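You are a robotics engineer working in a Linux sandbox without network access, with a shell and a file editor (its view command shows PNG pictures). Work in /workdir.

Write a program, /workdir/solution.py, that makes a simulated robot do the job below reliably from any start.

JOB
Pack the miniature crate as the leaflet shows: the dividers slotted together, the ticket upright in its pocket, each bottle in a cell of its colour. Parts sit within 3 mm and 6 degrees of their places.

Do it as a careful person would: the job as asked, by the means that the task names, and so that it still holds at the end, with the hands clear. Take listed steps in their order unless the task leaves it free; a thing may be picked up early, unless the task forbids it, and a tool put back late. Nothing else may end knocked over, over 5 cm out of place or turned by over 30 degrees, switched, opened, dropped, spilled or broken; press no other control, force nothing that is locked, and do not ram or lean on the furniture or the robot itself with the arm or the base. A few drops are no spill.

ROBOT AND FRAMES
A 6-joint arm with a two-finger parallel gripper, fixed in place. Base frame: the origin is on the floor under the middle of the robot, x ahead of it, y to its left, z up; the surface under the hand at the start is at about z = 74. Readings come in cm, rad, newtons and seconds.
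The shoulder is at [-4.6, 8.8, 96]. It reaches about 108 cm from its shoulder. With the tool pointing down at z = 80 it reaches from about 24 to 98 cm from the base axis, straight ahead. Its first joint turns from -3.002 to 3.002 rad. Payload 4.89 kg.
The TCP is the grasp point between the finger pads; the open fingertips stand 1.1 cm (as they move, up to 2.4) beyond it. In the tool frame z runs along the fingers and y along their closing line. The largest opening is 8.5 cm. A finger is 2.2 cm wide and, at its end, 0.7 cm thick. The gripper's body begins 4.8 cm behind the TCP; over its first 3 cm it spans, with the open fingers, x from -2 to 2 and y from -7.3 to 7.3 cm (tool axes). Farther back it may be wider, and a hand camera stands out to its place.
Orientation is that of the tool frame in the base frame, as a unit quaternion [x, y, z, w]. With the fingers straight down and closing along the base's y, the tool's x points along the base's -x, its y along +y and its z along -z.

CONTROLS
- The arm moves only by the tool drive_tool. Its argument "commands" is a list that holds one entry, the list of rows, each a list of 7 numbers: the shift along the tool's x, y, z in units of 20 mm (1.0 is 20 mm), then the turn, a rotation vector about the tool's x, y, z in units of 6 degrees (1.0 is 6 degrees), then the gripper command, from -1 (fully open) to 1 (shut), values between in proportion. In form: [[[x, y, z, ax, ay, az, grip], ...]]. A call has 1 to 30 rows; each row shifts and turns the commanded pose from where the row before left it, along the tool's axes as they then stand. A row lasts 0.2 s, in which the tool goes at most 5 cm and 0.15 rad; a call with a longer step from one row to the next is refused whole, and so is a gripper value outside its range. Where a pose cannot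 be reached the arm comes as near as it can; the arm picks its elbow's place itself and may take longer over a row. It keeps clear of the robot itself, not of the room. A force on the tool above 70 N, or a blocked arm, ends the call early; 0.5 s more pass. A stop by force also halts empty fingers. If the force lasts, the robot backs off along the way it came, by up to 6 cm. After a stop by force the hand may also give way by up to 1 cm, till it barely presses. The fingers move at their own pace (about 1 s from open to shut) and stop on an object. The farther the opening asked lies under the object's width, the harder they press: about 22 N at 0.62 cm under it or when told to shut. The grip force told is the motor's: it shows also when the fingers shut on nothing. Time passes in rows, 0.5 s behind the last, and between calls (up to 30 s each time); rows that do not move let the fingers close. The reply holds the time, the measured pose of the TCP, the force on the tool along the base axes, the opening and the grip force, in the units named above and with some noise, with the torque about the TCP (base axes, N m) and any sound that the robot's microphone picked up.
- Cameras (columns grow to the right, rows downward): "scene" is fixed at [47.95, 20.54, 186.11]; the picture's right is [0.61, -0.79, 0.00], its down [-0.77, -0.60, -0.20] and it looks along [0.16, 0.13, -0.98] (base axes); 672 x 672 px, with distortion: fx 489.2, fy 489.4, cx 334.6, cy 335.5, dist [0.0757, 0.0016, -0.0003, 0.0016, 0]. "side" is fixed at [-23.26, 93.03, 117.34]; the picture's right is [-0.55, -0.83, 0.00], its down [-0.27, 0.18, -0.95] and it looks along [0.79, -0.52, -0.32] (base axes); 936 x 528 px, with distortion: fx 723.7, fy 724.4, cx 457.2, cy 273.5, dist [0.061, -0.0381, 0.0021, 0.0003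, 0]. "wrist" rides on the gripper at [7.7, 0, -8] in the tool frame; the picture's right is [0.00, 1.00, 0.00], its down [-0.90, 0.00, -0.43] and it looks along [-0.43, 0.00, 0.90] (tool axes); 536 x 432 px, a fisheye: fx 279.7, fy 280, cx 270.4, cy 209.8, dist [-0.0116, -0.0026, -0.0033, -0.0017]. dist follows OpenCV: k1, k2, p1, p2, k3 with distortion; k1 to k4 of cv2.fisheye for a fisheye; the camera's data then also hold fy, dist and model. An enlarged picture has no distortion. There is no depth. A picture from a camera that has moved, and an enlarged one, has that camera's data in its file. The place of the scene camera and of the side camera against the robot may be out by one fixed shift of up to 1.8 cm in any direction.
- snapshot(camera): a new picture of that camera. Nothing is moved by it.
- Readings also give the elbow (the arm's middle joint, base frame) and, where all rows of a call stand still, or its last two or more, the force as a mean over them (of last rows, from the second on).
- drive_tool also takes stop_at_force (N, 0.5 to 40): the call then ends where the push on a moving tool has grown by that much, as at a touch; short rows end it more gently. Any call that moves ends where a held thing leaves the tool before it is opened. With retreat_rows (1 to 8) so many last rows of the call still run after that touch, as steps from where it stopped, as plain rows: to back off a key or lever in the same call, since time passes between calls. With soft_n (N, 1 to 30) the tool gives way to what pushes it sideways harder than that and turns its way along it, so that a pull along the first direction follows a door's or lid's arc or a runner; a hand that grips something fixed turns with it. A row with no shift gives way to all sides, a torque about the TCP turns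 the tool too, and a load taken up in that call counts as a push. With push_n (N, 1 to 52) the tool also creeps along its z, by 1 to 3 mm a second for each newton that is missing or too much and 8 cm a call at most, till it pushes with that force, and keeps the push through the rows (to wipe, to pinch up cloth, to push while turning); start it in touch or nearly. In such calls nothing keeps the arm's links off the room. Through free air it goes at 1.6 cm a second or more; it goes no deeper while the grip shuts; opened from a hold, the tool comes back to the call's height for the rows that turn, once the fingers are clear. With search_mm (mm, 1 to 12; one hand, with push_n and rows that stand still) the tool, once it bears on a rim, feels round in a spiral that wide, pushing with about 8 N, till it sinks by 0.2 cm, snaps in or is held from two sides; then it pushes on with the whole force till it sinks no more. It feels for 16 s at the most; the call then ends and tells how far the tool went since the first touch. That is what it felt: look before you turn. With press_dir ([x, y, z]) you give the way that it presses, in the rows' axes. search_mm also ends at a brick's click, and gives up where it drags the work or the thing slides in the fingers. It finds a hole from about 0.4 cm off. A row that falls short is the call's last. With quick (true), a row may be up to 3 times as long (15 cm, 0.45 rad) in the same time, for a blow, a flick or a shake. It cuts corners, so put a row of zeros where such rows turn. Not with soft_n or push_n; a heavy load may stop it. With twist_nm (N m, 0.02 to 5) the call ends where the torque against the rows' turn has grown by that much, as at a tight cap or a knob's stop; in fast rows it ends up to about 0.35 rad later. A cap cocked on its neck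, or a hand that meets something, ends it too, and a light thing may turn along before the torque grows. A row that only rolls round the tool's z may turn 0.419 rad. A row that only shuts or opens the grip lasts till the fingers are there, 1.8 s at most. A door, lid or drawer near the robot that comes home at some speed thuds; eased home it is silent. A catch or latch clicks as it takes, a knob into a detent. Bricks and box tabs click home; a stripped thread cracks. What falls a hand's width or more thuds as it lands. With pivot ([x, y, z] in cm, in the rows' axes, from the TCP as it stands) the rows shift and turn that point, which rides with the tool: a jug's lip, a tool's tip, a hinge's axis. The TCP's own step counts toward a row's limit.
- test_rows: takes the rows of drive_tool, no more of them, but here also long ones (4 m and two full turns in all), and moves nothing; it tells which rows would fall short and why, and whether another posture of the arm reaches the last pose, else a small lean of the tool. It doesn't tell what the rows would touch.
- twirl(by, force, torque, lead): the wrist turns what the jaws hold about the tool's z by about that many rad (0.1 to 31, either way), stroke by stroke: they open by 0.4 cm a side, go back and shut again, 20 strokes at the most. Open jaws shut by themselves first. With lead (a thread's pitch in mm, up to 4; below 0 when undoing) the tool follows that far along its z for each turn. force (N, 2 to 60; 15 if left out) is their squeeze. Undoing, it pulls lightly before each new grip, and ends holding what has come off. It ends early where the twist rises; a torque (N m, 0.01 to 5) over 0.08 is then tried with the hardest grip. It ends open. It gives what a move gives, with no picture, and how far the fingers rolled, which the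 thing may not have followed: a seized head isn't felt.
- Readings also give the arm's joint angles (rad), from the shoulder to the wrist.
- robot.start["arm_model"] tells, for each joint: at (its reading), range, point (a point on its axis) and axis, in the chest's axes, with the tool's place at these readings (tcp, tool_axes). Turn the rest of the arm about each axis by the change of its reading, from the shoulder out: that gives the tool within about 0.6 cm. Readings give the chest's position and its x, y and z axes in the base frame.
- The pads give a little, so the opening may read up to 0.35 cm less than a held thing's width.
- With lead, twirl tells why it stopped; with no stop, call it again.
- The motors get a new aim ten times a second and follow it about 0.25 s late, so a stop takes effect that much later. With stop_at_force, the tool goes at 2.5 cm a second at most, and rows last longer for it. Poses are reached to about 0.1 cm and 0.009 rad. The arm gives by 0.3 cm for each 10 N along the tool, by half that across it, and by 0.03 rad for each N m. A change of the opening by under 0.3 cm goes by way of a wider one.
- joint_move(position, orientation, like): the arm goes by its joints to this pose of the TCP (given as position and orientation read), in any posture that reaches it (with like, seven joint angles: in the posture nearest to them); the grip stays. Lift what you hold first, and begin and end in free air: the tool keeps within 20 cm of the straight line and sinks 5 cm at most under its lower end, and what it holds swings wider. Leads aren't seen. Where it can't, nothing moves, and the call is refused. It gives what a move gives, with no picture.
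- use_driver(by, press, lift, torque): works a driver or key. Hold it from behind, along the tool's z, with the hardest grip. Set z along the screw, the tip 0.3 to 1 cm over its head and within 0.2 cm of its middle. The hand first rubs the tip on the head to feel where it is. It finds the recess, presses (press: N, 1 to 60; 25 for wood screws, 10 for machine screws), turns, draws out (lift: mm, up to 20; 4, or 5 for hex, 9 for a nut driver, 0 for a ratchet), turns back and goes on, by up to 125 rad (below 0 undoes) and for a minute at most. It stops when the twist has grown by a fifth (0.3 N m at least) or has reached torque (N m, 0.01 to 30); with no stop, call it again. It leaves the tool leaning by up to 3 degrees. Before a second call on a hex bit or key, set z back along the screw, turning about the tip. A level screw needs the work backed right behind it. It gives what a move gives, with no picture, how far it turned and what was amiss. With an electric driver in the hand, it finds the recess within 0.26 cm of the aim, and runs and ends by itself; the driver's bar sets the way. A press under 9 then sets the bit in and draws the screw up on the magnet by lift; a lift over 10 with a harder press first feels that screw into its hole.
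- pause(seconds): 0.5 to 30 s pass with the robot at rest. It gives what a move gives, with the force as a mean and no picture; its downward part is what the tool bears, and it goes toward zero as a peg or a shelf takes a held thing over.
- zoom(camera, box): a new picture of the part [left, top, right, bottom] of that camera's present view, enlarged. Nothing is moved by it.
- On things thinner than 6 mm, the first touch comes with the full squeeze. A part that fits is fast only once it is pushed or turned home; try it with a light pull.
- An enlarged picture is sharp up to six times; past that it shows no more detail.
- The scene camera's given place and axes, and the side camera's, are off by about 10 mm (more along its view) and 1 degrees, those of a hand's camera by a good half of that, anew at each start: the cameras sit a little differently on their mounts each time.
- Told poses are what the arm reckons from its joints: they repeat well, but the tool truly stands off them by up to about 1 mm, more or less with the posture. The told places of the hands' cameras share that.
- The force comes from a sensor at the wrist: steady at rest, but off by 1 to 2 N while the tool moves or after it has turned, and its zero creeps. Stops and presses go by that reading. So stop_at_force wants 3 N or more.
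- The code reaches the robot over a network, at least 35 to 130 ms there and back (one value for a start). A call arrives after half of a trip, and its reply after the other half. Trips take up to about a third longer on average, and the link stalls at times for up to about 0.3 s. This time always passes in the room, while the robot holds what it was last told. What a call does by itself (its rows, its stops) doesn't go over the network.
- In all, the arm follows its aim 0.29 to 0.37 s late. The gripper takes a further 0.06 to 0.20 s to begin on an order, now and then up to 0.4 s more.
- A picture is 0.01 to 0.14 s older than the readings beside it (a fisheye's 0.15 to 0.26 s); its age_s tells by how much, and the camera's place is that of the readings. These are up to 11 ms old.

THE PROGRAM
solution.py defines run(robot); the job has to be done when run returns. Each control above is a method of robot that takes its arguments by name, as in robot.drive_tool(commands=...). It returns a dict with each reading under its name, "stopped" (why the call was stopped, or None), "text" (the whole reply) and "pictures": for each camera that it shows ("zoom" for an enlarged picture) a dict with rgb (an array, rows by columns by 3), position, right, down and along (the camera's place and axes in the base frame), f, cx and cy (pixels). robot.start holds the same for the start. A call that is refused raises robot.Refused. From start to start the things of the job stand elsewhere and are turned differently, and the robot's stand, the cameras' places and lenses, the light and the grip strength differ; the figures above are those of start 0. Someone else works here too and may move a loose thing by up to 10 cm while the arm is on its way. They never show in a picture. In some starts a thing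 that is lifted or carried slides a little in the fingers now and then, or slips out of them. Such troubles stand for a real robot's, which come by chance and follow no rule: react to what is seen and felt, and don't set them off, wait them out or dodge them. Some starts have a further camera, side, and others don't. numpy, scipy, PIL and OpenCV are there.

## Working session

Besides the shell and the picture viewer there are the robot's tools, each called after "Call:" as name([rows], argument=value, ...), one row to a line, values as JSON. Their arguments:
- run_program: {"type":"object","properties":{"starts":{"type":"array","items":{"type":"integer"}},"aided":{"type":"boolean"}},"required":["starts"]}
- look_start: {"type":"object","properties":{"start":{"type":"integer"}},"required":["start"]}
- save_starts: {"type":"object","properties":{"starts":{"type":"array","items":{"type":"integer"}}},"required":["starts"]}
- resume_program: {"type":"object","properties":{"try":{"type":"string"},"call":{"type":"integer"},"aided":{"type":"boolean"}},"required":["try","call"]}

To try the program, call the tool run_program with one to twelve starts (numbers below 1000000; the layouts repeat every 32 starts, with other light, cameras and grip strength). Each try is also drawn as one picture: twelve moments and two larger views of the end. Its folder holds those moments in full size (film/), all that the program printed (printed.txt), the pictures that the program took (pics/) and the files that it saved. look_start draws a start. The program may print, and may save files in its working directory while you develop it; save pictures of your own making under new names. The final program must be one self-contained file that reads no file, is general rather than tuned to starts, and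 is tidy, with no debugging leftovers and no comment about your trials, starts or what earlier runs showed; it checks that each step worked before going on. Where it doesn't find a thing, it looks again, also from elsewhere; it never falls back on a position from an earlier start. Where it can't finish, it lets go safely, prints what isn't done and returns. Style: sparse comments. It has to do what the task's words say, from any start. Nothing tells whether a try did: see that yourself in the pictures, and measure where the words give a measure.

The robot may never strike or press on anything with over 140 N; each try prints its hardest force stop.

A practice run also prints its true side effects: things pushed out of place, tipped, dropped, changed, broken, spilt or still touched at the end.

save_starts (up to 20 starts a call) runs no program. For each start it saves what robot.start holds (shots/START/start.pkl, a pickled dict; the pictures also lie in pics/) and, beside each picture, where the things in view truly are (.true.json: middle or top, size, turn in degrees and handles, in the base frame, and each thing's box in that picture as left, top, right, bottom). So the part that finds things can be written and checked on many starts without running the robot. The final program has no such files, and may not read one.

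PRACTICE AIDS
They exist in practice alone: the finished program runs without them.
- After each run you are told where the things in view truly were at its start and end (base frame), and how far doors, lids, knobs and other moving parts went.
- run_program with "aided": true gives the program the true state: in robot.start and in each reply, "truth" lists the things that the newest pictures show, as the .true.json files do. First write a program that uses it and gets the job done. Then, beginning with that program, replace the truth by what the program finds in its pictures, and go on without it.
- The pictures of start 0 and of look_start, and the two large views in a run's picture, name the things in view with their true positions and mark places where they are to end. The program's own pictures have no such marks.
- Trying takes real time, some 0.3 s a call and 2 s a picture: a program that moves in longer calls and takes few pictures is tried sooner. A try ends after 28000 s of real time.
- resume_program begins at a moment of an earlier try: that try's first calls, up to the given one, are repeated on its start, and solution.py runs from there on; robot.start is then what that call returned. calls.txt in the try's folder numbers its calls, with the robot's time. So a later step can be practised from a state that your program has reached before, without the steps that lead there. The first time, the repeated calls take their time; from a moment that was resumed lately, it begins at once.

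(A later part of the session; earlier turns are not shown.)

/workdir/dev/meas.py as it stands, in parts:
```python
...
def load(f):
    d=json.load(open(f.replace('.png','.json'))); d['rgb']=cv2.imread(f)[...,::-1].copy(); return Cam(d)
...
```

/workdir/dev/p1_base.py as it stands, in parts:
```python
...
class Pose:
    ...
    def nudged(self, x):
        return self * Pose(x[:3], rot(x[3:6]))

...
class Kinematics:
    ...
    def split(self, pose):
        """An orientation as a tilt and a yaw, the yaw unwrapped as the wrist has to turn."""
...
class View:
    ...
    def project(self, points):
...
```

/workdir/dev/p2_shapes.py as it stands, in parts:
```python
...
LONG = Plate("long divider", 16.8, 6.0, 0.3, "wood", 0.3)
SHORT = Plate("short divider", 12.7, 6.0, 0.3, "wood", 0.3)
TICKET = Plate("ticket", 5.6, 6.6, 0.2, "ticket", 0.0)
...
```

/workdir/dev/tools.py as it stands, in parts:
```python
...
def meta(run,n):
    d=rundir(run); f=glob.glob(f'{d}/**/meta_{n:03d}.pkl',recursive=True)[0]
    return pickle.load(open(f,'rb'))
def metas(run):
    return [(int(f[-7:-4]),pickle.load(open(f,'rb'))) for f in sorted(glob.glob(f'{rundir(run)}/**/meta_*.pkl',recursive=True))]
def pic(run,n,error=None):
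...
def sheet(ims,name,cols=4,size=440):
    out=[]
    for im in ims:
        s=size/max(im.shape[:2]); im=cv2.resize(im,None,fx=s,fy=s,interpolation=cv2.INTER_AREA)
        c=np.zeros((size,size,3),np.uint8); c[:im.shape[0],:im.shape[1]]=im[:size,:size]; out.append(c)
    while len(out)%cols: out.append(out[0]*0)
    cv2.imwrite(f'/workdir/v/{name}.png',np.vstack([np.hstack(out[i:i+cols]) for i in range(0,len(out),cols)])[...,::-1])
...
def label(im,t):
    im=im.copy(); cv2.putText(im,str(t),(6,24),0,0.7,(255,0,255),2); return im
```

```bash
cd /workdir/runs; for s in 3 5 6; do echo == $s; n=$(grep -n "MISHAP" 011_start$s/log.txt | head -1 | cut -d: -f1); head -$n 011_start$s/log.txt | grep -E "^   feel|^held|truth|^plan|refit" | tail -44 | grep -E -v "feel.* \[ ?-?0\.[0-9]* +-?0\.[0-9]* +-?0\.[0-9]* *\] -?[0-9]" | cut -c1-130 | tail -22; done
```

```text
== 3
   feel 5.56 [ 0.17 -0.04  0.  ] [ 1.9 -0.9 -1.2] 43.8 [ 0.18 -0.04  5.63]
   feel 5.42 [ 0.2  -0.04  0.  ] [ 1.5 -0.9  0.5] 31.3 [ 0.16 -0.05  5.56]
   feel 5.28 [ 0.22 -0.04  0.  ] [ 0.8 -0.8  3.1] 21.2 [ 0.15 -0.05  5.54]
   feel 5.44 [ 0.32 -0.04  0.  ] [ 2.1 -0.8  0.6] 41.6 [ 0.35 -0.04  5.59]
   feel 5.3 [ 0.35 -0.04  0.  ] [ 1.3 -0.9  3. ] 26.0 [ 0.35 -0.04  5.57]
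   feel 5.46 [ 0.45 -0.04  0.  ] [ 2.  -1.   0.4] 43.8 [ 0.47 -0.04  5.57]
   feel 5.32 [ 0.48 -0.05  0.  ] [ 1.3 -0.9  2.7] 29.6 [ 0.47 -0.04  5.55]
   feel 5.48 [ 0.58 -0.05  0.  ] [ 1.8 -1.   0.1] 41.6 [ 0.57 -0.05  5.56]
   feel 5.34 [ 0.61 -0.05  0.  ] [ 1.1 -1.2  2.8] 26.5 [ 0.57 -0.05  5.54]
   feel 5.5 [ 0.71 -0.05  0.  ] [ 2.5 -1.5 -0. ] 53.2 [0.69 0.01 5.59]
   feel 5.36 [ 0.75 -0.07  0.  ] [ 1.3 -1.1  2.9] 38.8 [ 0.8  -0.    5.55]
   feel 5.52 [ 0.85 -0.07  0.  ] [ 2.  -0.4 -0.8] 41.9 [ 0.88 -0.1   5.59]
   feel 5.38 [ 0.88 -0.07  0.  ] [ 1.3 -0.5  2.5] 29.5 [ 0.86 -0.1   5.56]
   feel 5.54 [ 0.98 -0.07  0.  ] [ 2.5 -0.7 -1.1] 53.2 [ 0.96 -0.03  5.56]
   feel 5.4 [ 1.02 -0.07  0.  ] [ 1.  -0.5  2. ] 30.8 [ 1.06 -0.03  5.57]
   feel 5.56 [ 1.12 -0.07  0.  ] [ 2.4 -0.9 -0.9] 52.0 [ 1.17 -0.04  5.58]
   feel 5.42 [ 1.16 -0.07  0.  ] [ 1.2 -0.9  2.5] 34.4 [ 1.17 -0.04  5.55]
   feel 5.58 [ 1.26 -0.07  0.  ] [ 2.2 -0.8 -0.6] 39.7 [ 1.26 -0.06  5.61]
   feel 5.44 [ 1.3  -0.07  0.  ] [ 0.6 -0.3  2.7] 30.6 [ 1.34 -0.08  5.6 ]
   feel 5.6 [ 1.4  -0.07  0.  ] [ 2.2 -0.9 -1.3] 54.7 [ 1.45 -0.    5.61]
   feel 5.46 [ 1.43 -0.07  0.  ] [ 1.8 -0.9  0.7] 38.4 [ 1.44 -0.01  5.6 ]
   feel 5.32 [ 1.46 -0.07  0.  ] [ 1.1 -0.9  3. ] 29.8 [ 1.44 -0.01  5.58]
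== 5
    truth long divider [48.4, 55.4, 88.3] off [ 0.14 -0.12  0.  ] yaw -45.0 tilt 0
crate refit [ 0.006  0.004  0.     0.     0.    -0.001] 0.94 129
   feel 4.85 [0. 0. 0.] [-0.   1.  -0.4] 0.5 [ 0.04 -0.04  4.83]
   feel 4.43 [0.   0.01 0.  ] [ 0.1  1.  -0.5] 7.6 [ 0.02 -0.03  4.43]
crate refit [0.001 0.002 0.    0.    0.    0.002] 0.98 182
    truth long divider [49.9, 54.1, 77.4] off [ 0.21 -0.1   0.  ] yaw -45.0 tilt 0
plan short divider [ 0.    0.   -0.63] lean 0.0 tilt [0. 0. 0.] clear 0.8824317698574342 0.7901143332653446
    truth short divider [26.5, 69.5, 77.6] off [ 0.24 -0.09  0.01] yaw -46.0 tilt 0
plan short divider [ 0.    0.   -0.63] lean 0.0 tilt [0. 0. 0.] clear 0.8749372357530385 0.7901143332653446
held short divider [ 0.132 -0.085 -0.017  0.003  0.    -0.009] 0.47
    truth short divider [53.9, 58.3, 86.3] off [ 0.13 -0.08 -1.94] yaw -135.0 tilt 0
crate refit [0.01  0.001 0.    0.    0.    0.   ] 0.97 150
   feel 6.26 [0. 0. 0.] [1.1 0.6 2.8] 10.5 [0.04 0.01 6.29]
   feel 6.42 [0.1 0.  0. ] [0.5 0.7 4.1] 14.8 [ 0.15 -0.    6.42]
   feel 6.58 [0.2 0.  0. ] [0.1 0.2 3.2] 15.8 [0.17 0.   6.6 ]
   feel 6.74 [0.3 0.  0. ] [-2.7  0.1  3.7] 16.5 [0.25 0.01 6.76]
   feel 6.9 [0.4 0.  0. ] [-4.7 -0.1  3.3] 6.3 [0.35 0.02 7.01]
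   feel 7.06 [ 0.4  -0.45  0.  ] [-4.7  2.6  4.4] 14.0 [ 0.36 -0.47  7.18]
   feel 7.22 [ 0.4  -0.35  0.  ] [-3.2  0.8  6.4] -5.5 [ 0.38 -0.38  7.43]
   feel 7.38 [ 0.4 -0.6  0. ] [-1.4  3.4  6.3] 4.8 [ 0.42 -0.61  7.48]
   feel 7.54 [ 0.4 -0.5  0. ] [0.7 1.4 2.7] 11.5 [ 0.43 -0.54  7.57]
   feel 7.7 [ 0.4 -0.4  0. ] [0.7 0.4 2.8] 7.1 [ 0.37 -0.4   7.73]
== 6
   feel 5.42 [-0.04 -0.04  0.  ] [-1.1 -1.3 -0.5] -15.9 [ 0.01 -0.06  5.36]
   feel 5.28 [-0.05 -0.05  0.  ] [-0.9 -1.3 -0.4] -8.6 [-0.08 -0.09  5.27]
   feel 5.14 [-0.05 -0.07  0.  ] [-0.9 -1.3 -0.2] -10.0 [-0.06 -0.1   5.15]
   feel 5.0 [-0.06 -0.08  0.  ] [-0.2 -0.6  1. ] -16.5 [-0.07 -0.08  4.98]
   feel 4.86 [-0.06 -0.08  0.  ] [-1. -1. -0.] -11.7 [-0.05 -0.11  4.82]
   feel 4.72 [-0.06 -0.09  0.  ] [-0.8 -1.  -0. ] -7.2 [-0.04 -0.11  4.71]
   feel 4.58 [-0.06 -0.09  0.  ] [-0.1 -1.   0.6] -3.9 [-0.02 -0.11  4.57]
   feel 4.44 [-0.06 -0.09  0.  ] [ 0.5 -1.1  1.5] 0.6 [-0.   -0.1   4.51]
   feel 4.32 [-0.06 -0.19  0.  ] [ 3.1 -0.1  4. ] 10.2 [-0.01 -0.2   4.53]
   feel 4.34 [ 0.03 -0.19  0.  ] [-0.  -0.6  2.1] -4.1 [ 0.03 -0.18  4.48]
   feel 4.5 [ 0.03 -0.3   0.  ] [-0.8  1.8  0.9] -6.3 [ 0.02 -0.29  4.54]
   feel 4.36 [ 0.03 -0.27  0.  ] [-1.3  1.5  2. ] 4.2 [ 0.02 -0.28  4.49]
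   feel 4.38 [ 0.03 -0.17  0.  ] [-0.  -0.9  1.2] -5.7 [ 0.06 -0.17  4.45]
   feel 4.24 [ 0.03 -0.18  0.  ] [ 0.2 -1.   3.7] -0.2 [ 0.06 -0.16  4.43]
   feel 4.4 [ 0.03 -0.45  0.  ] [-1.5  5.   2. ] -11.9 [ 0.03 -0.32  4.51]
   feel 4.56 [ 0.03 -0.35  0.  ] [-1.1  4.1 -0.5] -13.7 [ 0.07 -0.3   4.65]
   feel 4.42 [ 0.03 -0.27  0.  ] [-0.8  2.7  0.9] -10.2 [ 0.01 -0.26  4.52]
   feel 4.28 [ 0.03 -0.22  0.  ] [1.5 2.  3.5] 4.6 [ 0.01 -0.24  4.5 ]
   feel 4.3 [ 0.03 -0.12  0.  ] [-0.9 -0.3  3.4] -17.3 [-0.   -0.16  4.41]
   feel 4.46 [-0.07 -0.12  0.  ] [ 1.7 -2.1  2.1] -2.0 [-0.04 -0.14  4.58]
   feel 4.62 [-0.07 -0.22  0.  ] [-0.5 -0.3  1. ] -11.8 [-0.06 -0.18  4.62]
   feel 4.48 [-0.07 -0.22  0.  ] [ 3. -0.  4.] 10.6 [-0.06 -0.2   4.6 ]
```

```bash
cd /workdir/runs; n=$(grep -n "MISHAP" 011_start3/log.txt | head -1 | cut -d: -f1); m=$(head -$n 011_start3/log.txt | grep -n "^fingers 0" | tail -1 | cut -d: -f1); sed -n "$m,+22p" 011_start3/log.txt | cut -c1-215; for s in 4 6 7 8; do echo == $s; n=$(grep -n "MISHAP" 011_start$s/log.txt | head -1 | cut -d: -f1);  m=$(head -$n 011_start$s/log.txt | grep -n "^fingers 0" | tail -1 | cut -d: -f1); sed -n "$m,${n}p" 011_start$s/log.txt | grep -E "^   feel|^held|truth" | head -13 | cut -c1-120; done
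```

```text
fingers 0 -> 0.29 22.1 F [ 0.  -0.2 -0.1  1.   2.   1. ] t 143.3   HELD short divider [0.07 0.02 2.36] tilt 0 z [74.6, 80.6]
move [30.44 69.92 81.95] miss [0.04 0.04 0.02] [-0.002 -0.002  0.001] F [ 0.1  0.1 -0.4 -1.   2.  -2. ] w 0.29 21.6 t 145.1    HELD short divider [0.09 0.01 2.37] tilt 0 z [76.6, 82.6]
route 0 3.0
move [57.6  54.81 90.67] miss [ 0.06  0.   -0.04] [0.001 0.003 0.001] F [ -3.3  -0.7   1.1   9.  -60.   -1. ] w 0.29 21.9 t 149.8    HELD short divider [ 0.11 -0.03  3.03] tilt 0 z [84.6, 90.7]
  pic 33 wrist short divider check call 100
held short divider [-0.325 -0.014 -0.001 -0.004  0.001  0.002] 0.7
    truth short divider [57.6, 54.7, 87.6] off [ 0.16  0.15 -0.66] yaw 45.0 tilt 0
crate refit [0.005 0.005 0.    0.    0.    0.   ] 0.97 152
move [55.   52.21 88.57] miss [ 0.06 -0.01  0.03] [-0.004 -0.001 -0.003] F [ -2.8  -1.    1.3  13.  -48.    0. ] w 0.29 21.6 t 152.2    HELD short divider [ 0.12 -0.05  3.  ] tilt 1 z [82.5, 88.6]
move [55.   52.21 86.17] miss [0.05 0.   0.09] [-0.004 -0.001 -0.003] F [-0.4  0.1  0.  -2.  -4.   0. ] w 0.29 21.9 t 156.6  3  HELD short divider [ 0.12 -0.07  3.06] tilt 1 z [80.2, 86.3]
move [55.   52.21 86.03] miss [ 0.04 -0.01  0.03] [-0.004 -0.001 -0.003] F [-0.2 -0.   0.4 -1.   2.   0. ] w 0.29 21.7 t 157.9    HELD short divider [0.17 0.   2.96] tilt 1 z [80.0, 86.1]
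   feel 6.26 [0. 0. 0.] [ 2.5 -1.2 -0.8] 59.0 [ 0.02 -0.04  6.29]
move [55.03 52.23 85.89] miss [-0.   -0.03  0.09] [-0.004 -0.001 -0.003] F [-0.4 -0.2  0.3  1.  -5.   1. ] w 0.29 22.0 t 159.2    HELD short divider [ 0.17 -0.    3.08] tilt 1 z [79.9, 86.0]
   feel 6.12 [ 0.04 -0.01  0.  ] [ 2.2 -1.2 -1. ] 51.1 [ 0.02 -0.03  6.21]
move [55.07 52.25 85.75] miss [-0.03 -0.06  0.06] [-0.004 -0.001 -0.003] F [-0.3 -0.2  0.1  4.  -7.   0. ] w 0.29 22.0 t 160.6    HELD short divider [ 0.1  -0.06  3.01] tilt 1 z [79.7, 85.9]
   feel 5.98 [ 0.08 -0.02  0.  ] [ 2.3 -1.2 -1.2] 48.2 [ 0.02 -0.05  6.04]
move [55.1  52.27 85.61] miss [-0.04 -0.02  0.05] [-0.004 -0.001 -0.003] F [ -0.8  -0.3  -0.2  10.  -15.    0. ] w 0.29 21.7 t 162.0    HELD short divider [ 0.08 -0.02  3.06] tilt 1 z [79.6, 85.7]
   feel 5.84 [ 0.12 -0.03  0.  ] [ 1.9 -1.  -1.4] 35.9 [ 0.07 -0.02  5.89]
move [55.12 52.29 85.47] miss [-0.03 -0.06  0.1 ] [-0.004 -0.001 -0.003] F [ -0.7  -0.2  -0.    1.  -12.    0. ] w 0.29 22.0 t 163.4    HELD short divider [0.09 0.02 3.07] tilt 1 z [79.5, 85.6]
   feel 5.7 [ 0.14 -0.03  0.  ] [ 2.  -0.9 -1.3] 45.1 [ 0.08 -0.05  5.8 ]
move [55.15 52.31 85.33] miss [0.   0.   0.07] [-0.004 -0.001 -0.003] F [-0.9 -0.2  0.1  5.  -9.  -1. ] w 0.29 21.9 t 164.7    HELD short divider [ 0.12 -0.07  3.  ] tilt 1 z [79.3, 85.4]
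   feel 5.56 [ 0.17 -0.04  0.  ] [ 1.9 -0.9 -1.2] 43.8 [ 0.18 -0.04  5.63]
move [55.17 52.32 85.19] miss [-0.03 -0.03  0.14] [-0.005 -0.003 -0.003] F [ -1.1  -0.5   1.7  10.  -18.    0. ] w 0.29 22.4 t 166.0    HELD short divider [ 0.1  -0.06  3.03] tilt 1 z [79.2, 85.4]
== 4
held short divider [ 0.013 -0.029 -0.007 -0.    -0.    -0.003] 0.96
    truth short divider [46.3, 66.2, 88.3] off [-0.07 -0.02  0.02] yaw -135.0 tilt 0
   feel 6.26 [0. 0. 0.] [2.6 0.7 1.6] 47.3 [ 0.   -0.04  6.3 ]
   feel 6.42 [0.1 0.  0. ] [2.5 0.4 1.3] 46.6 [0.08 0.01 6.52]
   feel 6.28 [0.14 0.   0.  ] [2.4 0.4 1.3] 43.6 [0.19 0.05 6.29]
   feel 6.14 [0.18 0.   0.  ] [2.6 0.3 1.6] 47.9 [0.17 0.05 6.19]
   feel 6.3 [0.28 0.   0.  ] [2.2 0.5 1.7] 40.7 [ 0.23 -0.02  6.33]
   feel 6.46 [0.38 0.   0.  ] [2.5 0.5 1.3] 41.9 [ 0.33 -0.02  6.5 ]
   feel 6.32 [0.43 0.   0.  ] [2.2 0.8 1.6] 48.5 [0.43 0.06 6.31]
   feel 6.48 [0.53 0.   0.  ] [2.6 0.9 1.3] 47.4 [ 0.55 -0.    6.49]
   feel 6.34 [0.57 0.   0.  ] [2.7 1.  1.6] 43.2 [0.56 0.01 6.39]
   feel 6.5 [0.57 0.1  0.  ] [2.1 0.7 1.3] 34.0 [0.6  0.13 6.49]
   feel 6.36 [0.6 0.1 0. ] [2.2 0.6 1.5] 47.0 [0.61 0.12 6.37]
== 6
held short divider [0.195 0.075 0.036 0.    0.    0.004] 0.77
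    truth short divider [57.0, 55.4, 88.3] off [-0.    0.17 -0.01] yaw -135.0 tilt 0
   feel 6.26 [0. 0. 0.] [-1.  -1.  -0.3] -13.1 [ 0.01 -0.    6.27]
   feel 6.12 [-0.   -0.01  0.  ] [-1.2 -1.2 -0.1] -16.8 [-0.01 -0.01  6.08]
   feel 5.98 [-0.01 -0.02  0.  ] [-1.1 -1.  -0.3] -14.5 [-0.01 -0.01  5.96]
   feel 5.84 [-0.02 -0.02  0.  ] [-1.1 -1.  -0.4] -15.8 [ 0.02 -0.06  5.84]
   feel 5.7 [-0.03 -0.03  0.  ] [-1.  -1.1 -0.4] -13.8 [ 0.02 -0.04  5.69]
   feel 5.56 [-0.03 -0.03  0.  ] [-1.1 -1.1 -0.4] -17.5 [-0.   -0.04  5.58]
   feel 5.42 [-0.04 -0.04  0.  ] [-1.1 -1.3 -0.5] -15.9 [ 0.01 -0.06  5.36]
   feel 5.28 [-0.05 -0.05  0.  ] [-0.9 -1.3 -0.4] -8.6 [-0.08 -0.09  5.27]
   feel 5.14 [-0.05 -0.07  0.  ] [-0.9 -1.3 -0.2] -10.0 [-0.06 -0.1   5.15]
   feel 5.0 [-0.06 -0.08  0.  ] [-0.2 -0.6  1. ] -16.5 [-0.07 -0.08  4.98]
   feel 4.86 [-0.06 -0.08  0.  ] [-1. -1. -0.] -11.7 [-0.05 -0.11  4.82]
== 7
held short divider [ 0.206 -0.076 -0.01  -0.009  0.002 -0.004] 0.8
    truth short divider [47.0, 51.4, 88.3] off [ 0.2  -0.05  0.01] yaw -135.0 tilt 0
   feel 6.26 [0. 0. 0.] [ 0.   1.6 -0.7] -0.5 [-0.04  0.03  6.32]
   feel 6.12 [0.   0.02 0.  ] [-0.1  1.5 -0.9] -0.6 [-0.05  0.02  6.22]
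   feel 5.98 [0.   0.04 0.  ] [-0.   1.3 -0.6] 6.3 [-0.06  0.08  6.06]
   feel 5.84 [0.   0.05 0.  ] [-0.2  1.5 -1. ] -4.5 [-0.06  0.09  5.96]
   feel 5.7 [0.   0.07 0.  ] [-0.2  1.3 -0.3] -0.4 [-0.06  0.08  5.79]
   feel 5.56 [0.   0.08 0.  ] [-0.1  1.2 -0.4] 0.2 [-0.06  0.07  5.68]
   feel 5.42 [0.   0.09 0.  ] [-0.3  1.2 -0.5] -5.0 [0.02 0.12 5.51]
   feel 5.28 [0.  0.1 0. ] [-0.3  1.3 -0.8] -3.0 [0.03 0.12 5.43]
   feel 5.14 [0.   0.11 0.  ] [-0.1  1.  -0.2] -4.0 [-0.02  0.17  5.24]
   feel 5.0 [0.   0.12 0.  ] [-0.3  0.9 -0.3] -7.5 [-0.01  0.17  5.14]
   feel 4.86 [0.   0.12 0.  ] [-0.4  1.1 -0.8] -6.3 [-0.01  0.2   4.92]
== 8
held short divider [-0.313 -0.077  0.02   0.001  0.001  0.005] 0.7
    truth short divider [37.1, 61.0, 88.4] off [0.12 0.16 0.04] yaw 45.0 tilt 0
   feel 6.26 [0. 0. 0.] [ 1.5 -0.7  1.5] 24.6 [-0.05 -0.01  6.32]
   feel 6.42 [0.1 0.  0. ] [ 1.6 -0.1  2. ] 19.9 [0.13 0.03 6.42]
   feel 6.58 [0.2 0.  0. ] [ 1.8 -0.3  1.4] 29.9 [ 0.22 -0.01  6.62]
   feel 6.44 [0.23 0.   0.  ] [ 1.2 -0.2  1.8] 15.0 [ 0.22 -0.01  6.42]
   feel 6.6 [0.33 0.   0.  ] [1.9 0.2 1.1] 29.6 [0.31 0.01 6.65]
   feel 6.46 [0.35 0.   0.  ] [ 1.7 -0.5  2. ] 35.5 [0.41 0.02 6.45]
   feel 6.62 [0.45 0.   0.  ] [ 1.  -0.1  2.1] 19.3 [ 0.51 -0.06  6.64]
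   feel 6.78 [0.55 0.   0.  ] [ 2.  -0.1  1.3] 32.4 [ 0.61 -0.05  6.75]
   feel 6.64 [0.58 0.   0.  ] [ 1.6 -0.5  1. ] 31.1 [ 0.58 -0.03  6.67]
   feel 6.5 [0.6 0.  0. ] [ 1.6 -0.6  1.5] 21.5 [ 0.6  -0.03  6.47]
   feel 6.66 [0.7 0.  0. ] [1.6 0.1 1.7] 29.4 [ 0.7  -0.03  6.67]
```

```bash
cd /workdir/dev; cat > t7.py <<'E'
from tools import *
import re
k=0
for d in sorted(glob.glob('/workdir/runs/011_*')):
    L=[l for l in open(d+'/log.txt') if l.startswith(('move','fingers'))]
    rows=[]
    for l in L:
        F=np.array(re.search(r'F \[([^\]]*)\]',l)[1].split(),float); t=float(re.search(r' t ([\d.]+)',l)[1])
        g=bool(re.search(r' t [\d.]+ .*? [36] ( |$|H|s)',l))
        rows.append((t,np.linalg.norm(F[:3]),g,l[:4],F))
    for i,r in enumerate(rows[:-4]):
        if r[1]>2.5 and rows[i-1][1]<1.5 and abs(r[4][2])<2 and k<14 and not r[2]:
            k+=1; print(' | '.join('%.1f %.1f%s'%(q[0]-r[0],q[1],'G' if q[2] else 'f' if q[3]=='fing' else '') for q in rows[i:i+5]))
print()
for d in sorted(glob.glob('/workdir/runs/011_*')):
    L=open(d+'/log.txt').read().split('\n')
    for i,l in enumerate(L):
        m=re.match(r'held (.*divider|ticket) \[([^\]]*)\] ([\d.]+)',l)
        if not m: continue
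        n=int(L[i-1].split()[1]); me=pickle.load(open(f'{d}/meta_{n:03d}.pkl','rb'))
        plate={'long divider':LONG,'short divider':SHORT,'ticket':TICKET}[m[1]]
        held=Pose(*me['held']); est=held.nudged(np.array(m[2].split(),float))
        H=[np.array(re.search(r'HELD .*? \[([^\]]*)\]',x)[1].split(),float) for x in L[i-2:i+16] if 'HELD' in x][:7]
        tr=np.mean(H,0); c=[0,0,-plate.height/2]
        print(d[-6:],n,m[1][:5],'lean',int(np.degrees(np.arccos(min(1,-held.R[2,2])))),'prior err',((held(c)-tr)@held.R).round(2),'fit err',((est(c)-tr)@held.R).round(2),m[3])
E
python t7.py
```

```text
0.0 3.0 | 1.5 2.7 | 3.7 2.9 | 6.1 2.9 | 10.1 6.7
0.0 3.5 | 2.4 3.2 | 6.8 0.4G | 8.1 0.4 | 9.4 0.5
0.0 3.5 | 2.4 3.7 | 6.6 0.5G | 7.9 0.3 | 9.2 0.0
0.0 2.9 | 1.3 4.0 | 2.7 4.3 | 4.0 5.0 | 5.1 3.4
0.0 3.6 | 2.4 3.5 | 6.7 0.6G | 8.0 0.7 | 9.4 2.3
0.0 3.0 | 6.5 1.7 | 10.6 1.0 | 13.2 0.5 | 17.5 1.9
0.0 2.8 | 1.3 4.1 | 2.5 0.5 | 3.7 0.6 | 5.1 3.0
0.0 3.0 | 1.4 1.0 | 2.7 3.5 | 4.1 1.3 | 5.5 0.8
0.0 3.5 | 1.4 1.3 | 2.8 0.8 | 4.2 0.6 | 5.6 0.5
0.0 4.1 | 1.3 6.7 | 2.5 6.5 | 3.7 5.6 | 5.0 5.5
0.0 2.6 | 1.4 2.8 | 2.8 3.1 | 4.1 3.2 | 5.3 2.3
0.0 5.4 | 1.4 8.4 | 2.6 7.4 | 3.7 5.5 | 5.1 6.7
0.0 2.8 | 1.3 3.9 | 2.6 5.9 | 3.7 3.3 | 4.8 1.3
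0.0 5.9 | 1.3 9.5 | 2.6 9.1 | 3.7 5.7 | 4.8 4.5

start3 27 long  lean 0 prior err [-0.02 -0.    0.26] fit err [0.04 0.07 0.24] 1.0
start3 30 long  lean 0 prior err [ 0.13 -0.03 -0.02] fit err [ 0.03  0.06 -0.02] 1.0
start3 33 short lean 0 prior err [0.12 0.03 0.66] fit err [-0.2   0.01  0.66] 0.7
start3 39 short lean 0 prior err [ 0.08  0.01 -0.09] fit err [-0.19 -0.01 -0.08] 0.67
start3 41 short lean 0 prior err [0.05 0.04 1.49] fit err [-0.27  0.01  1.46] 0.46
start4 21 long  lean 19 prior err [-0.02 -0.02  0.02] fit err [ 0.02 -0.01  0.01] 0.98
start4 24 long  lean 40 prior err [0.1  0.05 0.24] fit err [0.2  0.05 0.2 ] 1.0
start4 27 short lean 10 prior err [ 0.01  0.02 -0.03] fit err [ 0.05  0.04 -0.03] 0.98
start4 30 short lean 0 prior err [-0.09 -0.01 -0.04] fit err [-0.08 -0.04 -0.04] 0.96
start4 32 short lean 0 prior err [-0.02  0.02  1.56] fit err [ 0.09 -0.07  1.52] 0.96
start5 22 long  lean 0 prior err [-0.19 -0.01 -0.01] fit err [-0.21 -0.04  0.  ] 1.0
start5 25 long  lean 0 prior err [-0.18 -0.07 -0.05] fit err [-0.18 -0.1  -0.04] 1.0
start5 28 short lean 0 prior err [-0.13 -0.07  2.19] fit err [ 0.   -0.14  2.17] 0.47
start6 26 long  lean 0 prior err [ 0.01  0.03 -0.01] fit err [ 0.02 -0.02 -0.03] 0.99
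start6 29 long  lean 0 prior err [ 0.01  0.04 -0.04] fit err [ 0.03  0.01 -0.06] 0.99
start6 32 short lean 0 prior err [-0.06 -0.    0.61] fit err [0.15 0.06 0.62] 0.79
start6 35 short lean 0 prior err [-0.06  0.01 -0.07] fit err [ 0.13  0.08 -0.03] 0.77
start6 37 short lean 0 prior err [-0.03 -0.01  0.53] fit err [0.21 0.05 0.54] 0.79
start6 39 short lean 0 prior err [-0.02 -0.01  2.1 ] fit err [ 0.14 -0.02  2.07] 0.8
start7 21 long  lean 0 prior err [-0.14  0.04 -0.06] fit err [-0.18  0.03 -0.05] 1.0
start7 24 long  lean 0 prior err [-0.24 -0.01  0.04] fit err [-0.21 -0.    0.05] 1.0
start7 27 short lean 0 prior err [-0.14 -0.05  0.01] fit err [ 0.06 -0.16  0.  ] 0.8
start7 29 short lean 0 prior err [-0.22 -0.06  1.62] fit err [-0.02 -0.14  1.6 ] 0.92
start7 32 short lean 0 prior err [-0.13 -0.03  0.25] fit err [-0.02 -0.15  0.24] 0.82
start7 35 short lean 0 prior err [-0.13 -0.07 -0.04] fit err [ 0.04 -0.15 -0.04] 0.82
start7 38 ticke lean 0 prior err [-0.24  0.06  0.04] fit err [-0.15  0.04  0.02] 1.0
start8 26 long  lean 0 prior err [0.1  0.01 0.31] fit err [ 0.01 -0.04  0.3 ] 1.0
start8 29 long  lean 0 prior err [ 0.02 -0.02  0.01] fit err [ 0.04 -0.04  0.03] 1.0
start8 32 short lean 0 prior err [ 0.04 -0.02  0.52] fit err [0.03 0.04 0.53] 1.0
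start8 35 short lean 0 prior err [ 0.1  -0.   -0.01] fit err [-0.02 -0.07  0.01] 0.8
start8 38 short lean 0 prior err [ 0.13  0.   -0.09] fit err [-0.18 -0.07 -0.07] 0.7
start8 40 short lean 0 prior err [ 0.12 -0.    1.53] fit err [-0.19 -0.04  1.51] 0.56
start8 43 ticke lean 0 prior err [0.09 0.02 0.03] fit err [0.06 0.01 0.02] 1.0
```

```bash
cd /workdir/dev; python ev.py 11 | grep -v force | cut -c1-150 | awk '!(/slide/ && /tilt [1-9][0-9]/)' | head -90
```

```text
== /workdir/runs/011_start3
69  slide long divider [-0.0, -0.01, 2.31] -> [-0.01, -0.02, 2.62] tilt 0 t 46.7 53.3
105  gap 0.27 catches 1
177  slide short divider [0.07, 0.02, 2.36] -> [0.11, -0.03, 3.03] tilt 0 t 143.3 149.8
256 MISHAP the short divider does not enter call 147 t 213.6
377 MISHAP the short divider does not enter call 219 t 326.3
463 MISHAP the short divider does not enter call 273 t 410.4
  end t 440.4
== /workdir/runs/011_start4
146  gap 0.22 catches 1
315 MISHAP the short divider does not enter call 174 t 259.6
381 MISHAP the short divider does not enter call 218 t 328.5
  end t 358.7
== /workdir/runs/011_start5
162  slide short divider [0.17, -0.02, 2.3] -> [0.24, -0.09, 4.36] tilt 0 t 136.0 137.7
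173  slide short divider [0.24, -0.09, 4.36] -> [0.15, -0.07, 4.8] tilt 3 t 137.7 152.2
209 MISHAP the short divider does not enter call 120 t 184.5
227 MISHAP the fingers missed the short divider call 132 t 209.5
239 MISHAP the fingers missed the short divider call 139 t 219.3
251 MISHAP the fingers missed the short divider call 146 t 229.4
263 MISHAP the fingers missed the short divider call 153 t 239.2
275 MISHAP the fingers missed the short divider call 160 t 249.1
287 MISHAP the fingers missed the short divider call 167 t 258.9
299 MISHAP the fingers missed the short divider call 174 t 268.8
311 MISHAP the fingers missed the short divider call 181 t 278.7
323 MISHAP the fingers missed the short divider call 188 t 288.6
  end t 288.6
== /workdir/runs/011_start6
168  slide short divider [0.02, 0.07, 2.39] -> [0.08, 0.04, 3.02] tilt 0 t 135.9 143.3
230  gap 0.59 catches 3
342 MISHAP the short divider does not enter call 192 t 289.6
344  slide short divider [0.08, -0.01, 2.32] -> [0.07, 0.06, 2.66] tilt 0 t 208.9 295.0
442 MISHAP the short divider does not enter call 253 t 388.5
526 MISHAP the short divider does not enter call 307 t 475.4
  end t 506.4
== /workdir/runs/011_start7
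95  gap 0.03 catches 1
258 MISHAP the short divider does not enter call 145 t 203.8
325  gap 1.62 catches 11
346  slide short divider [0.13, -0.02, 2.33] -> [0.12, -0.01, 2.65] tilt 0 t 283.2 289.8
394  gap 0.26 catches 1
517 NOT SEATED t 427.5
549  slide round red miniature [6.01, -7.31, 5.21] -> [-3.58, 1.12, 16.03] tilt 0 t 456.7 461.6
552  slide round red miniature [-3.58, 1.12, 16.03] -> [-3.89, 1.04, 12.59] tilt 0 t 461.6 463.5
553  slide round red miniature [-3.89, 1.04, 12.59] -> [-3.62, 1.03, 5.17] tilt 0 t 463.5 467.6
619  gap 5.86 catches 0
622  gap 5.91 catches 0
625  gap 5.85 catches 0
776  slide round blue miniature [15.68, -21.81, 4.87] -> [2.65, 3.01, 16.17] tilt 0 t 699.3 703.8
779  slide round blue miniature [2.65, 3.01, 16.17] -> [2.59, 2.99, 12.68] tilt 0 t 703.8 705.7
780  slide round blue miniature [2.59, 2.99, 12.68] -> [2.44, 2.97, 5.18] tilt 0 t 705.7 709.8
  end t 716.8
== /workdir/runs/011_start8
72  slide long divider [-0.17, -0.02, 2.37] -> [-0.13, 0.01, 2.69] tilt 0 t 42.3 54.9
102  gap 0.32 catches 1
173  gap -0.01 catches 3
194  slide short divider [-0.03, 0.04, 2.35] -> [-0.03, 0.02, 2.91] tilt 0 t 149.2 156.3
236  gap 0.50 catches 0
383 MISHAP the short divider does not enter call 214 t 309.8
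450  gap 1.48 catches 11
510 NOT SEATED t 419.5
608  slide round red miniature [5.79, -7.98, 4.84] -> [-3.29, 1.95, 16.12] tilt 0 t 515.2 519.5
611  slide round red miniature [-3.29, 1.95, 16.12] -> [-3.3, 2.08, 12.84] tilt 0 t 519.5 521.5
612  slide round red miniature [-3.3, 2.08, 12.84] -> [-3.58, 2.07, 5.32] tilt 0 t 521.5 525.6
693  slide round white miniature [-10.94, 5.77, 5.24] -> [-5.56, -1.45, 16.11] tilt 0 t 606.3 611.4
696  slide round white miniature [-5.56, -1.45, 16.11] -> [-5.4, -1.67, 12.79] tilt 0 t 611.4 613.3
697  slide round white miniature [-5.4, -1.67, 12.79] -> [-5.54, -1.58, 5.3] tilt 0 t 613.3 617.4
741  gap 5.77 catches 0
744  gap 5.78 catches 0
747  gap 5.79 catches 0
750  gap 5.78 catches 0
753  gap 5.74 catches 0
754 MISHAP the blue bottle does not enter its cell call 429 t 677.1
777  gap 5.76 catches 0
780  gap 5.72 catches 0
783  gap 5.75 catches 0
786  gap 5.73 catches 0
789  gap 5.73 catches 0
790 MISHAP the blue bottle does not enter its cell call 451 t 721.4
807  slide round blue miniature [0.14, 0.04, 5.13] -> [0.04, 0.16, 16.08] tilt 0 t 745.5 747.7
808 MISHAP it slipped out of the fingers call 462 t 747.7
825  gap 5.78 catches 0
828  gap 5.75 catches 0
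831  gap 5.79 catches 0
834  gap 5.76 catches 0
837  gap 5.74 catches 0
838 MISHAP the blue bottle does not enter its cell call 479 t 775.2
861  gap 5.76 catches 0
864  gap 5.75 catches 0
867  gap 5.79 catches 0
```

View /workdir/runs/011_start8/film.png

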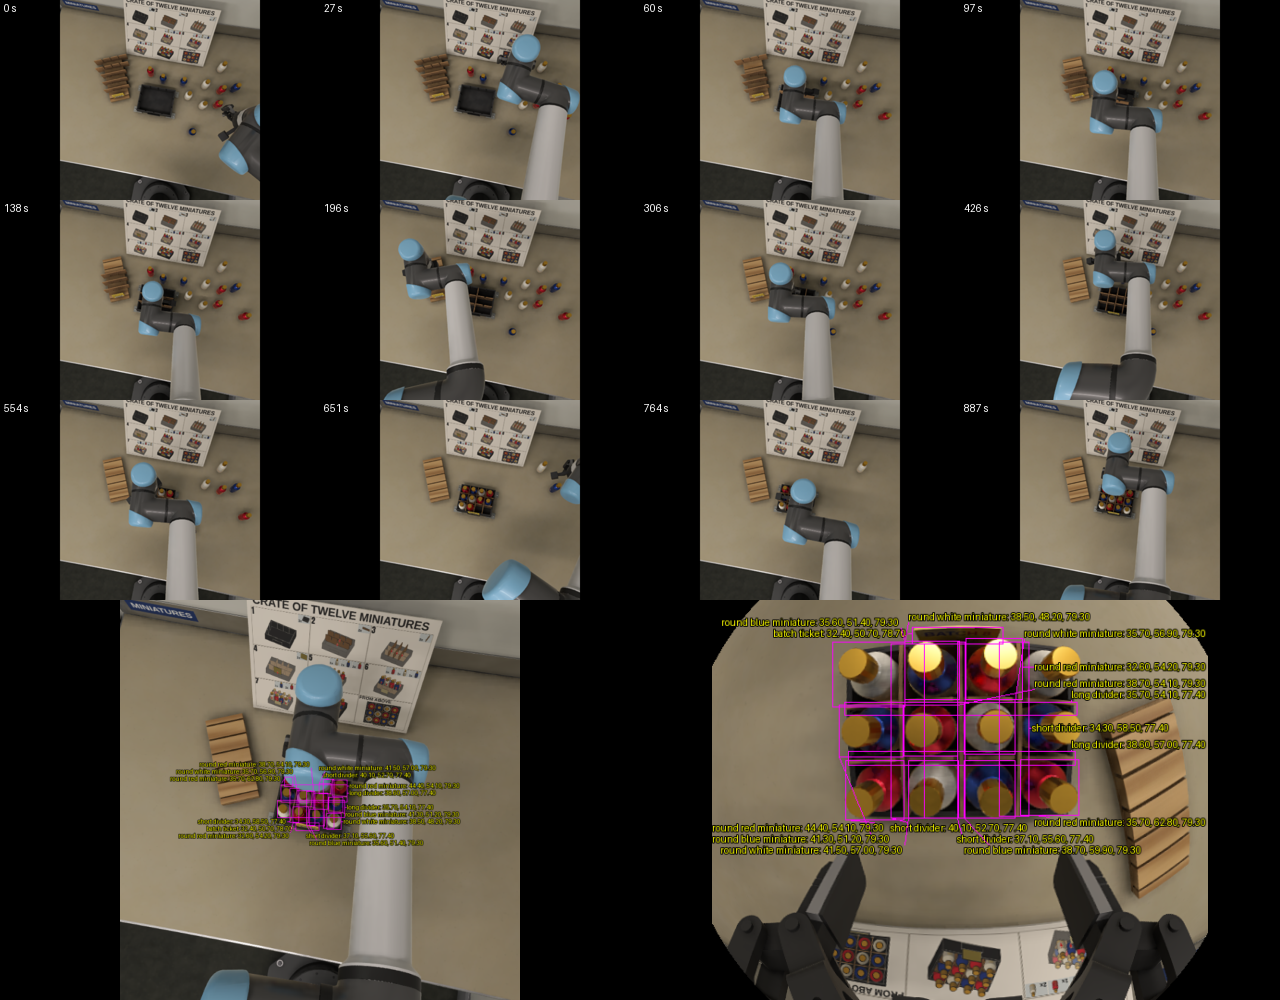

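```bash
cd /workdir/runs; sed -n '478,512p;724,742p' 011_start8/log.txt | grep -v "^move.*HELD batch" | cut -c1-200
```

```text
   feel 2.71 [0. 0. 0.] [1.  1.6 0.5] 27.4 [ 0.06 -0.03  2.7 ]
   feel 2.57 [0.01 0.02 0.  ] [1.  1.9 0.3] 21.8 [ 0.05 -0.02  2.6 ]
   feel 2.43 [0.01 0.05 0.  ] [1.2 1.7 0.4] 25.7 [ 0.06 -0.02  2.5 ]
   feel 2.29 [0.02 0.07 0.  ] [0.7 1.5 0.5] 15.8 [ 0.03 -0.02  2.31]
   feel 2.15 [0.02 0.08 0.  ] [1.2 1.5 1. ] 27.6 [0.   0.08 2.21]
   feel 2.01 [0.03 0.1  0.  ] [0.8 1.5 0.5] 14.1 [0.02 0.07 2.02]
   feel 1.87 [0.03 0.12 0.  ] [0.5 1.5 0.8] 12.2 [0.05 0.06 1.93]
   feel 1.73 [0.03 0.14 0.  ] [0.9 1.2 0.4] 20.0 [0.02 0.08 1.7 ]
   feel 1.59 [0.03 0.15 0.  ] [0.6 1.3 0.2] 14.7 [0.02 0.08 1.62]
   feel 1.45 [0.03 0.16 0.  ] [0.3 1.5 0.6] 7.9 [0.11 0.09 1.51]
gap 0.23498220250965574
fingers 1.2 -> 1.21 0.1 F [ 0.2  0.   0.3 -2.   5.   1. ] t 416.4  
move [33.61 49.6  86.31] miss [-0.04 -0.11 -0.06] [-0.  0.  0.] F [ 0.  -0.6 -0.1  9.   2.  -2. ] w 1.21 0.0 t 418.1   
route 0 3.0
move [41.44 51.23 89.98] miss [ 0.02 -0.09 -0.04] [0.002 0.003 0.001] F [-0.  -0.3 -0.2 10.  -6.  -4. ] w 8.53 0.0 t 419.5   
  pic 44 wrist ticket placed call 282
crate refit [ 0.017 -0.014  0.     0.     0.    -0.   ] 0.7 131
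seated ticket [ 0.09   0.042  0.145  0.    -0.006 -0.   ] 1.0 0.0
    truth batch ticket [32.4, 50.7, 78.7] off [0.03 0.07 0.2 ] yaw -45.0 tilt 0
NOT SEATED
route 0 3.0
  pic 74 wrist bottle placed call 412
    truth round red miniature [32.7, 54.1, 79.3] off [-0.19  0.07 -0.  ] yaw 104.0 tilt 0
route 0 3.0
move [73.69 38.18 89.67] miss [0.05 0.14 0.1 ] [ 0.003 -0.003 -0.004] F [ 0.9 -0.3  0.   6.  12.  -4. ] w 6.01 0.0 t 650.8   
  pic 75 wrist bottle hover call 414
bottles seen 1 known 2 packed 10
fit 0.85 [-0.08  0.05] 0.79 moved [-0.1  0.1  0. ] lean 0.0
    truth round blue miniature [73.5, 38.4, 78.9] off [-0.12  0.16  0.  ] yaw 109.0 tilt 0
move [73.62 38.24 87.69] miss [-0.04  0.01 -0.01] [-0.002 -0.001 -0.002] F [ 0.5 -0.5  0.5 12.   7.  -3. ] w 3.6 0.0 t 652.1   
move [73.62 38.24 84.09] miss [-0.03  0.02 -0.01] [-0.002 -0.001 -0.002] F [  0.    1.   -0.3 -14.    0.    1. ] w 3.6 0.1 t 654.4  6 
fingers 0 -> 1.92 28.0 F [  0.2   0.8  -0.3 -10.    3.    2. ] t 655.7   HELD round blue miniature [ 0.11 -0.02  5.18] tilt 0 z [74.0, 83.8]
route 0 3.0
move [35.75 51.14 95.38] miss [ 0.01  0.05 -0.  ] [-0.002  0.007  0.003] F [ 0.4  0.5 -0.9 -3.   7.   1. ] w 1.92 27.8 t 661.2    HELD round blue miniature [0.09 0.01 5.18] tilt 0 z [85.3, 95.1]
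  pic 76 wrist bottle check call 419
held blue bottle [-0.112 -0.602 -0.058 -0.068  0.008  0.   ] 0.87
    truth round blue miniature [35.7, 51.3, 90.2] off [-0.2   0.35  0.07] yaw 94.0 tilt 0
move [35.84 51.1  91.86] miss [-0.03 -0.01  0.02] [-0.002 -0.003  0.003] F [ 0.3  0.8 -0.5 -9.   1.   1. ] w 1.92 28.2 t 663.2    HELD round blue miniature [0.04 0.   5.19] tilt 4 z [81.7, 91.7]
move [35.84 51.1  84.46] miss [-0.01  0.02  5.87] [-0.005 -0.004  0.003] F [ 1.2 -0.4  1.   5.   8.  -2. ] w 1.92 27.6 t 665.0 stopped in row 6: the force on the tool changed by as much as was aske 6 
gap 5.770967137416903
```

```bash
cd /workdir/dev; cat > t6.py <<'E'
from tools import *
ims=[]
for run,n in (((11,3),39),((11,6),35),((11,7),35),((11,8),38),((11,4),30),((11,8),32)):
    v=pic(run,n); pose=v.tool*Pose(*v.meta['held'])
    sgn=np.sign((v.pose.p-pose.p)@pose.R[:,0])
    pts=pose(np.array([[sgn*6.35,0,0],[sgn*6.35,0,-5.4],[sgn*6.05,0,-6]]))
    u=v.project(pts); c=u[0].astype(int)
    crop=v.rgb[max(0,c[1]-55):c[1]+25,c[0]-40:c[0]+40]; o=np.array([c[0]-40,max(0,c[1]-55)])
    im=cv2.resize(crop,None,fx=6,fy=6,interpolation=cv2.INTER_CUBIC)
    for q in (u-o+.5)*6: cv2.circle(im,(int(q[0]),int(q[1])),3,(0,255,255),-1)
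    ims.append(label(im,(run,n)))
sheet(ims,'a',3,400)
E
python t6.py
```

```text
(no output)
```

View /workdir/v/a.png

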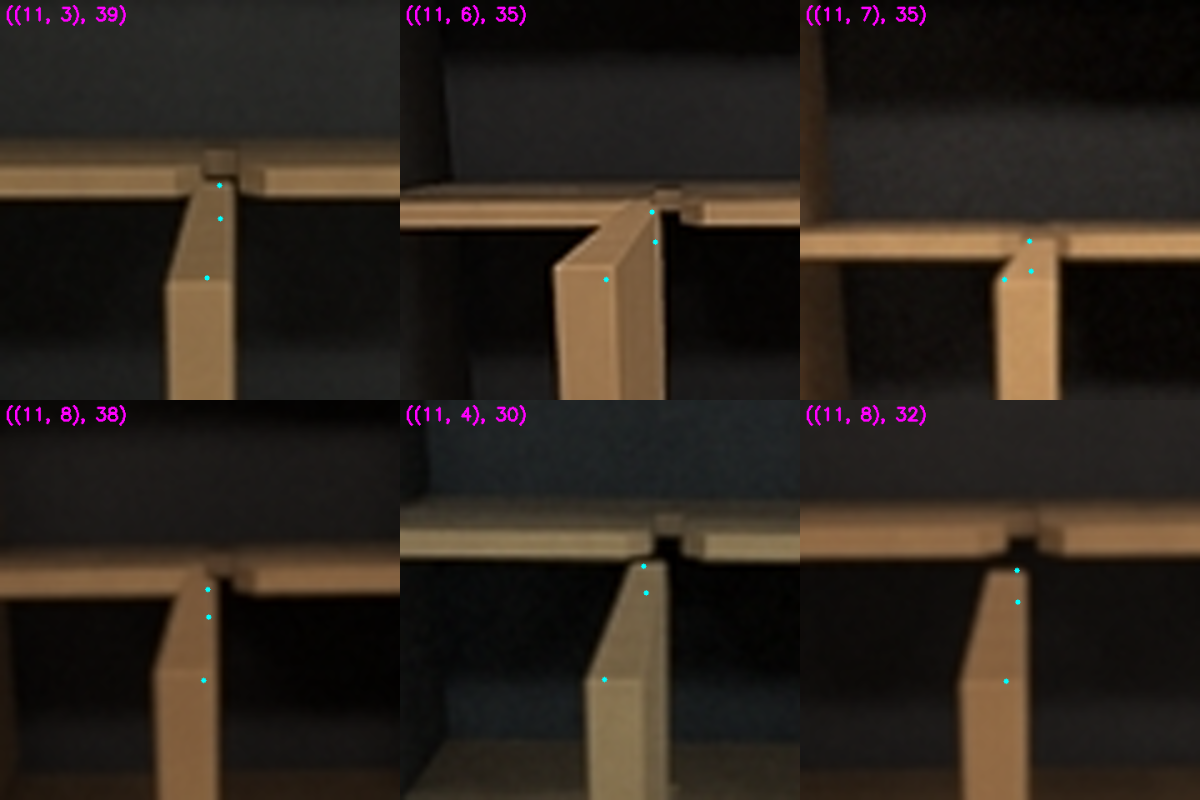

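```bash
cd /workdir/dev; cat > tr.py <<'E'
from tools import *
# prints, per picture, things whose true place changed since they were last listed
run=(int(sys.argv[1]),int(sys.argv[2])); last={}
for n,m in metas(run):
    T=m['truth']; T=T.get('things') if isinstance(T,dict) else T
    if n==1: print(T[0])
    for t in T or []:
        k=t.get('id',t['name']); c=np.array(t['centre'])
        L=last.setdefault(k,[])
        if not any(np.linalg.norm(c-q)<1 for q in L):
            if n>int(sys.argv[3]): print(n,m['tag'],'call',m['call'],t['name'],c,'tilt',t['tilt'])
            L.append(c)
E
python tr.py 11 4 19 | cut -c1-400; grep -n -A14 "MISHAP" /workdir/runs/011_start4/log.txt | head -40 | cut -c1-220 | grep -v "^.*route"
```

```text
{'name': 'long divider', 'centre': [24.4, 92.8, 77.6], 'size': [16.8, 0.3, 6.0], 'yaw': -44.0, 'tilt': 0, 'foot_top_z': [74.6, 80.6]}
21 long divider check call 36 long divider [42.2 67.7 88.3] tilt 0
22 long divider placed call 54 long divider [42.2 67.6 77.4] tilt 0
24 long divider check call 62 long divider [39.1 64.7 88.1] tilt 0
25 long divider placed call 84 long divider [39.2 64.8 77.4] tilt 0
27 short divider check call 92 short divider [42.4 68.1 88.7] tilt 0
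28 short divider placed call 116 short divider [40.7 66.3 77.4] tilt 0
30 short divider check call 124 short divider [46.3 66.2 88.3] tilt 0
32 short divider check call 187 short divider [46.4 66.2 86.7] tilt 0
32 short divider check call 187 round red miniature [32.8 88.  75.8] tilt 90
33 short divider hover call 225 short divider [17.4 85.9 78.3] tilt 44
316:MISHAP the short divider does not enter call 174
318-move [18.86 87.19 90.68] miss [-0.05  0.01  0.  ] [ 0.002 -0.001 -0.002] F [-0.5 -1.7  1.2 20.  -3.  -6. ] w 0.26 21.1 t 264.7    HELD short divider [0.14 0.01 2.38] tilt 0 z [85.3, 91.3]
319-move [18.84 87.19 85.32] miss [-0.02  0.05 -0.07] [ 0.001 -0.    -0.001] F [ 0.4 -0.4  0.2  5.   5.   1. ] w 0.26 20.7 t 269.0  5  HELD short divider [ 0.09 -0.02  2.35] tilt 0 z [79.9, 85.9]
320-move [18.86 87.19 79.96] miss [-0.    0.06  1.59] [ 0.002 -0.001 -0.002] F [ 0.3  0.5  0.  -7.  -1.   1. ] w 0.26 20.9 t 272.6 stopped in row 15: the force on the tool changed by as much as was ask 5  HELD short divi
321-fingers 1.6 -> 1.58 0.1 F [  0.2   0.6  -0.1 -11.    3.    2. ] t 273.7  
322-move [18.86 87.19 85.55] miss [-0.01  0.05 -0.03] [ 0.002 -0.001 -0.002] F [ 0.   0.4 -0.8 -8.   0.  -1. ] w 1.58 0.1 t 275.4   
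323-plan short divider [ 0.    0.   -0.63] lean 0.0 tilt [0. 0. 0.] clear 1.488860335806899 0.7020604115834543
325-move [18.85 87.22 87.18] miss [ 0.01  0.03 -0.03] [ 0.003  0.001 -0.003] F [  0.3   0.5  -0.7 -11.    6.   -3. ] w 6.01 0.1 t 277.0   
326-  pic 31 wrist short divider hover call 181
327-plate short divider [-0.034 -0.058 -0.     0.017  0.    -0.001] 0.9 [18.78 87.2  82.17] -43.74334368957284
328-    truth short divider [18.8, 87.2, 77.6] off [-0.02 -0.04 -1.57] yaw -44.0 tilt 0
329-plan short divider [ 0.    0.   -0.63] lean 0.0 tilt [0. 0. 0.] clear 1.5179728550863074 0.7020604115834543
330-move [18.85 87.27 85.14] miss [-0.01 -0.02 -0.03] [0.004 0.    0.005] F [-0.2  0.5  0.1 -6.  -5.   0. ] w 2.01 0.0 t 278.3   
--
382:MISHAP the short divider does not enter call 218
384-move [18.83 87.42 90.71] miss [ 0.03  0.06 -0.02] [-0.005 -0.     0.005] F [ -0.8  -1.9   1.1  21.  -11.   -5. ] w 0.26 21.1 t 332.8    HELD short divider [-0.06 -0.02  3.99] tilt 1 z [83.7, 89.8]
385-move [18.84 87.44 85.99] miss [0.04 0.04 0.04] [-0.002 -0.001  0.004] F [ 0.2  0.1  0.3 -1.   1.   3. ] w 0.26 20.9 t 336.7  5  HELD short divider [ 0.   -0.06  3.93] tilt 1 z [79.1, 85.1]
386-move [18.83 87.42 81.58] miss [0.05 0.08 1.54] [-0.002  0.001  0.005] F [-0.1  0.5  0.5 -5.  -4.   0. ] w 0.26 21.7 t 339.7 stopped in row 12: the force on the tool changed by as much as was ask 5  HELD short divider
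387-fingers 1.6 -> 1.58 0.1 F [ 0.  -0.1 -0.4  3.   1.  -2. ] t 341.0  
388-move [18.83 87.43 87.12] miss [ 0.02 -0.02  0.02] [-0.003 -0.001  0.005] F [-0.1  0.  -1.1  0.  -2.  -4. ] w 1.58 0.0 t 342.6   
389-plan short divider [ 0.    0.   -0.63] lean 0.0 tilt [0. 0. 0.] clear 1.5849901815926386 0.7210144031373829
391-move [18.89 87.35 87.18] miss [0.07 0.05 0.06] [ 0.001 -0.005  0.005] F [-0.3  0.3 -1.  -5.  -9.  -3. ] w 6.04 0.0 t 344.0   
392-  pic 33 wrist short divider hover call 225
393-plate short divider [-0.039 -0.215  0.     0.012  0.    -0.006] 0.09 [18.72 87.22 83.71] -44.351931636206366
394-  pic 34 scene rack call 226
396-move [ 54.82   9.32 106.  ] miss [-0.02  0.04  0.19] [0.002 0.002 0.001] F [  0.4   2.6  -1.9 -32.   17.    4. ] w 8.51 0.1 t 349.7   
```

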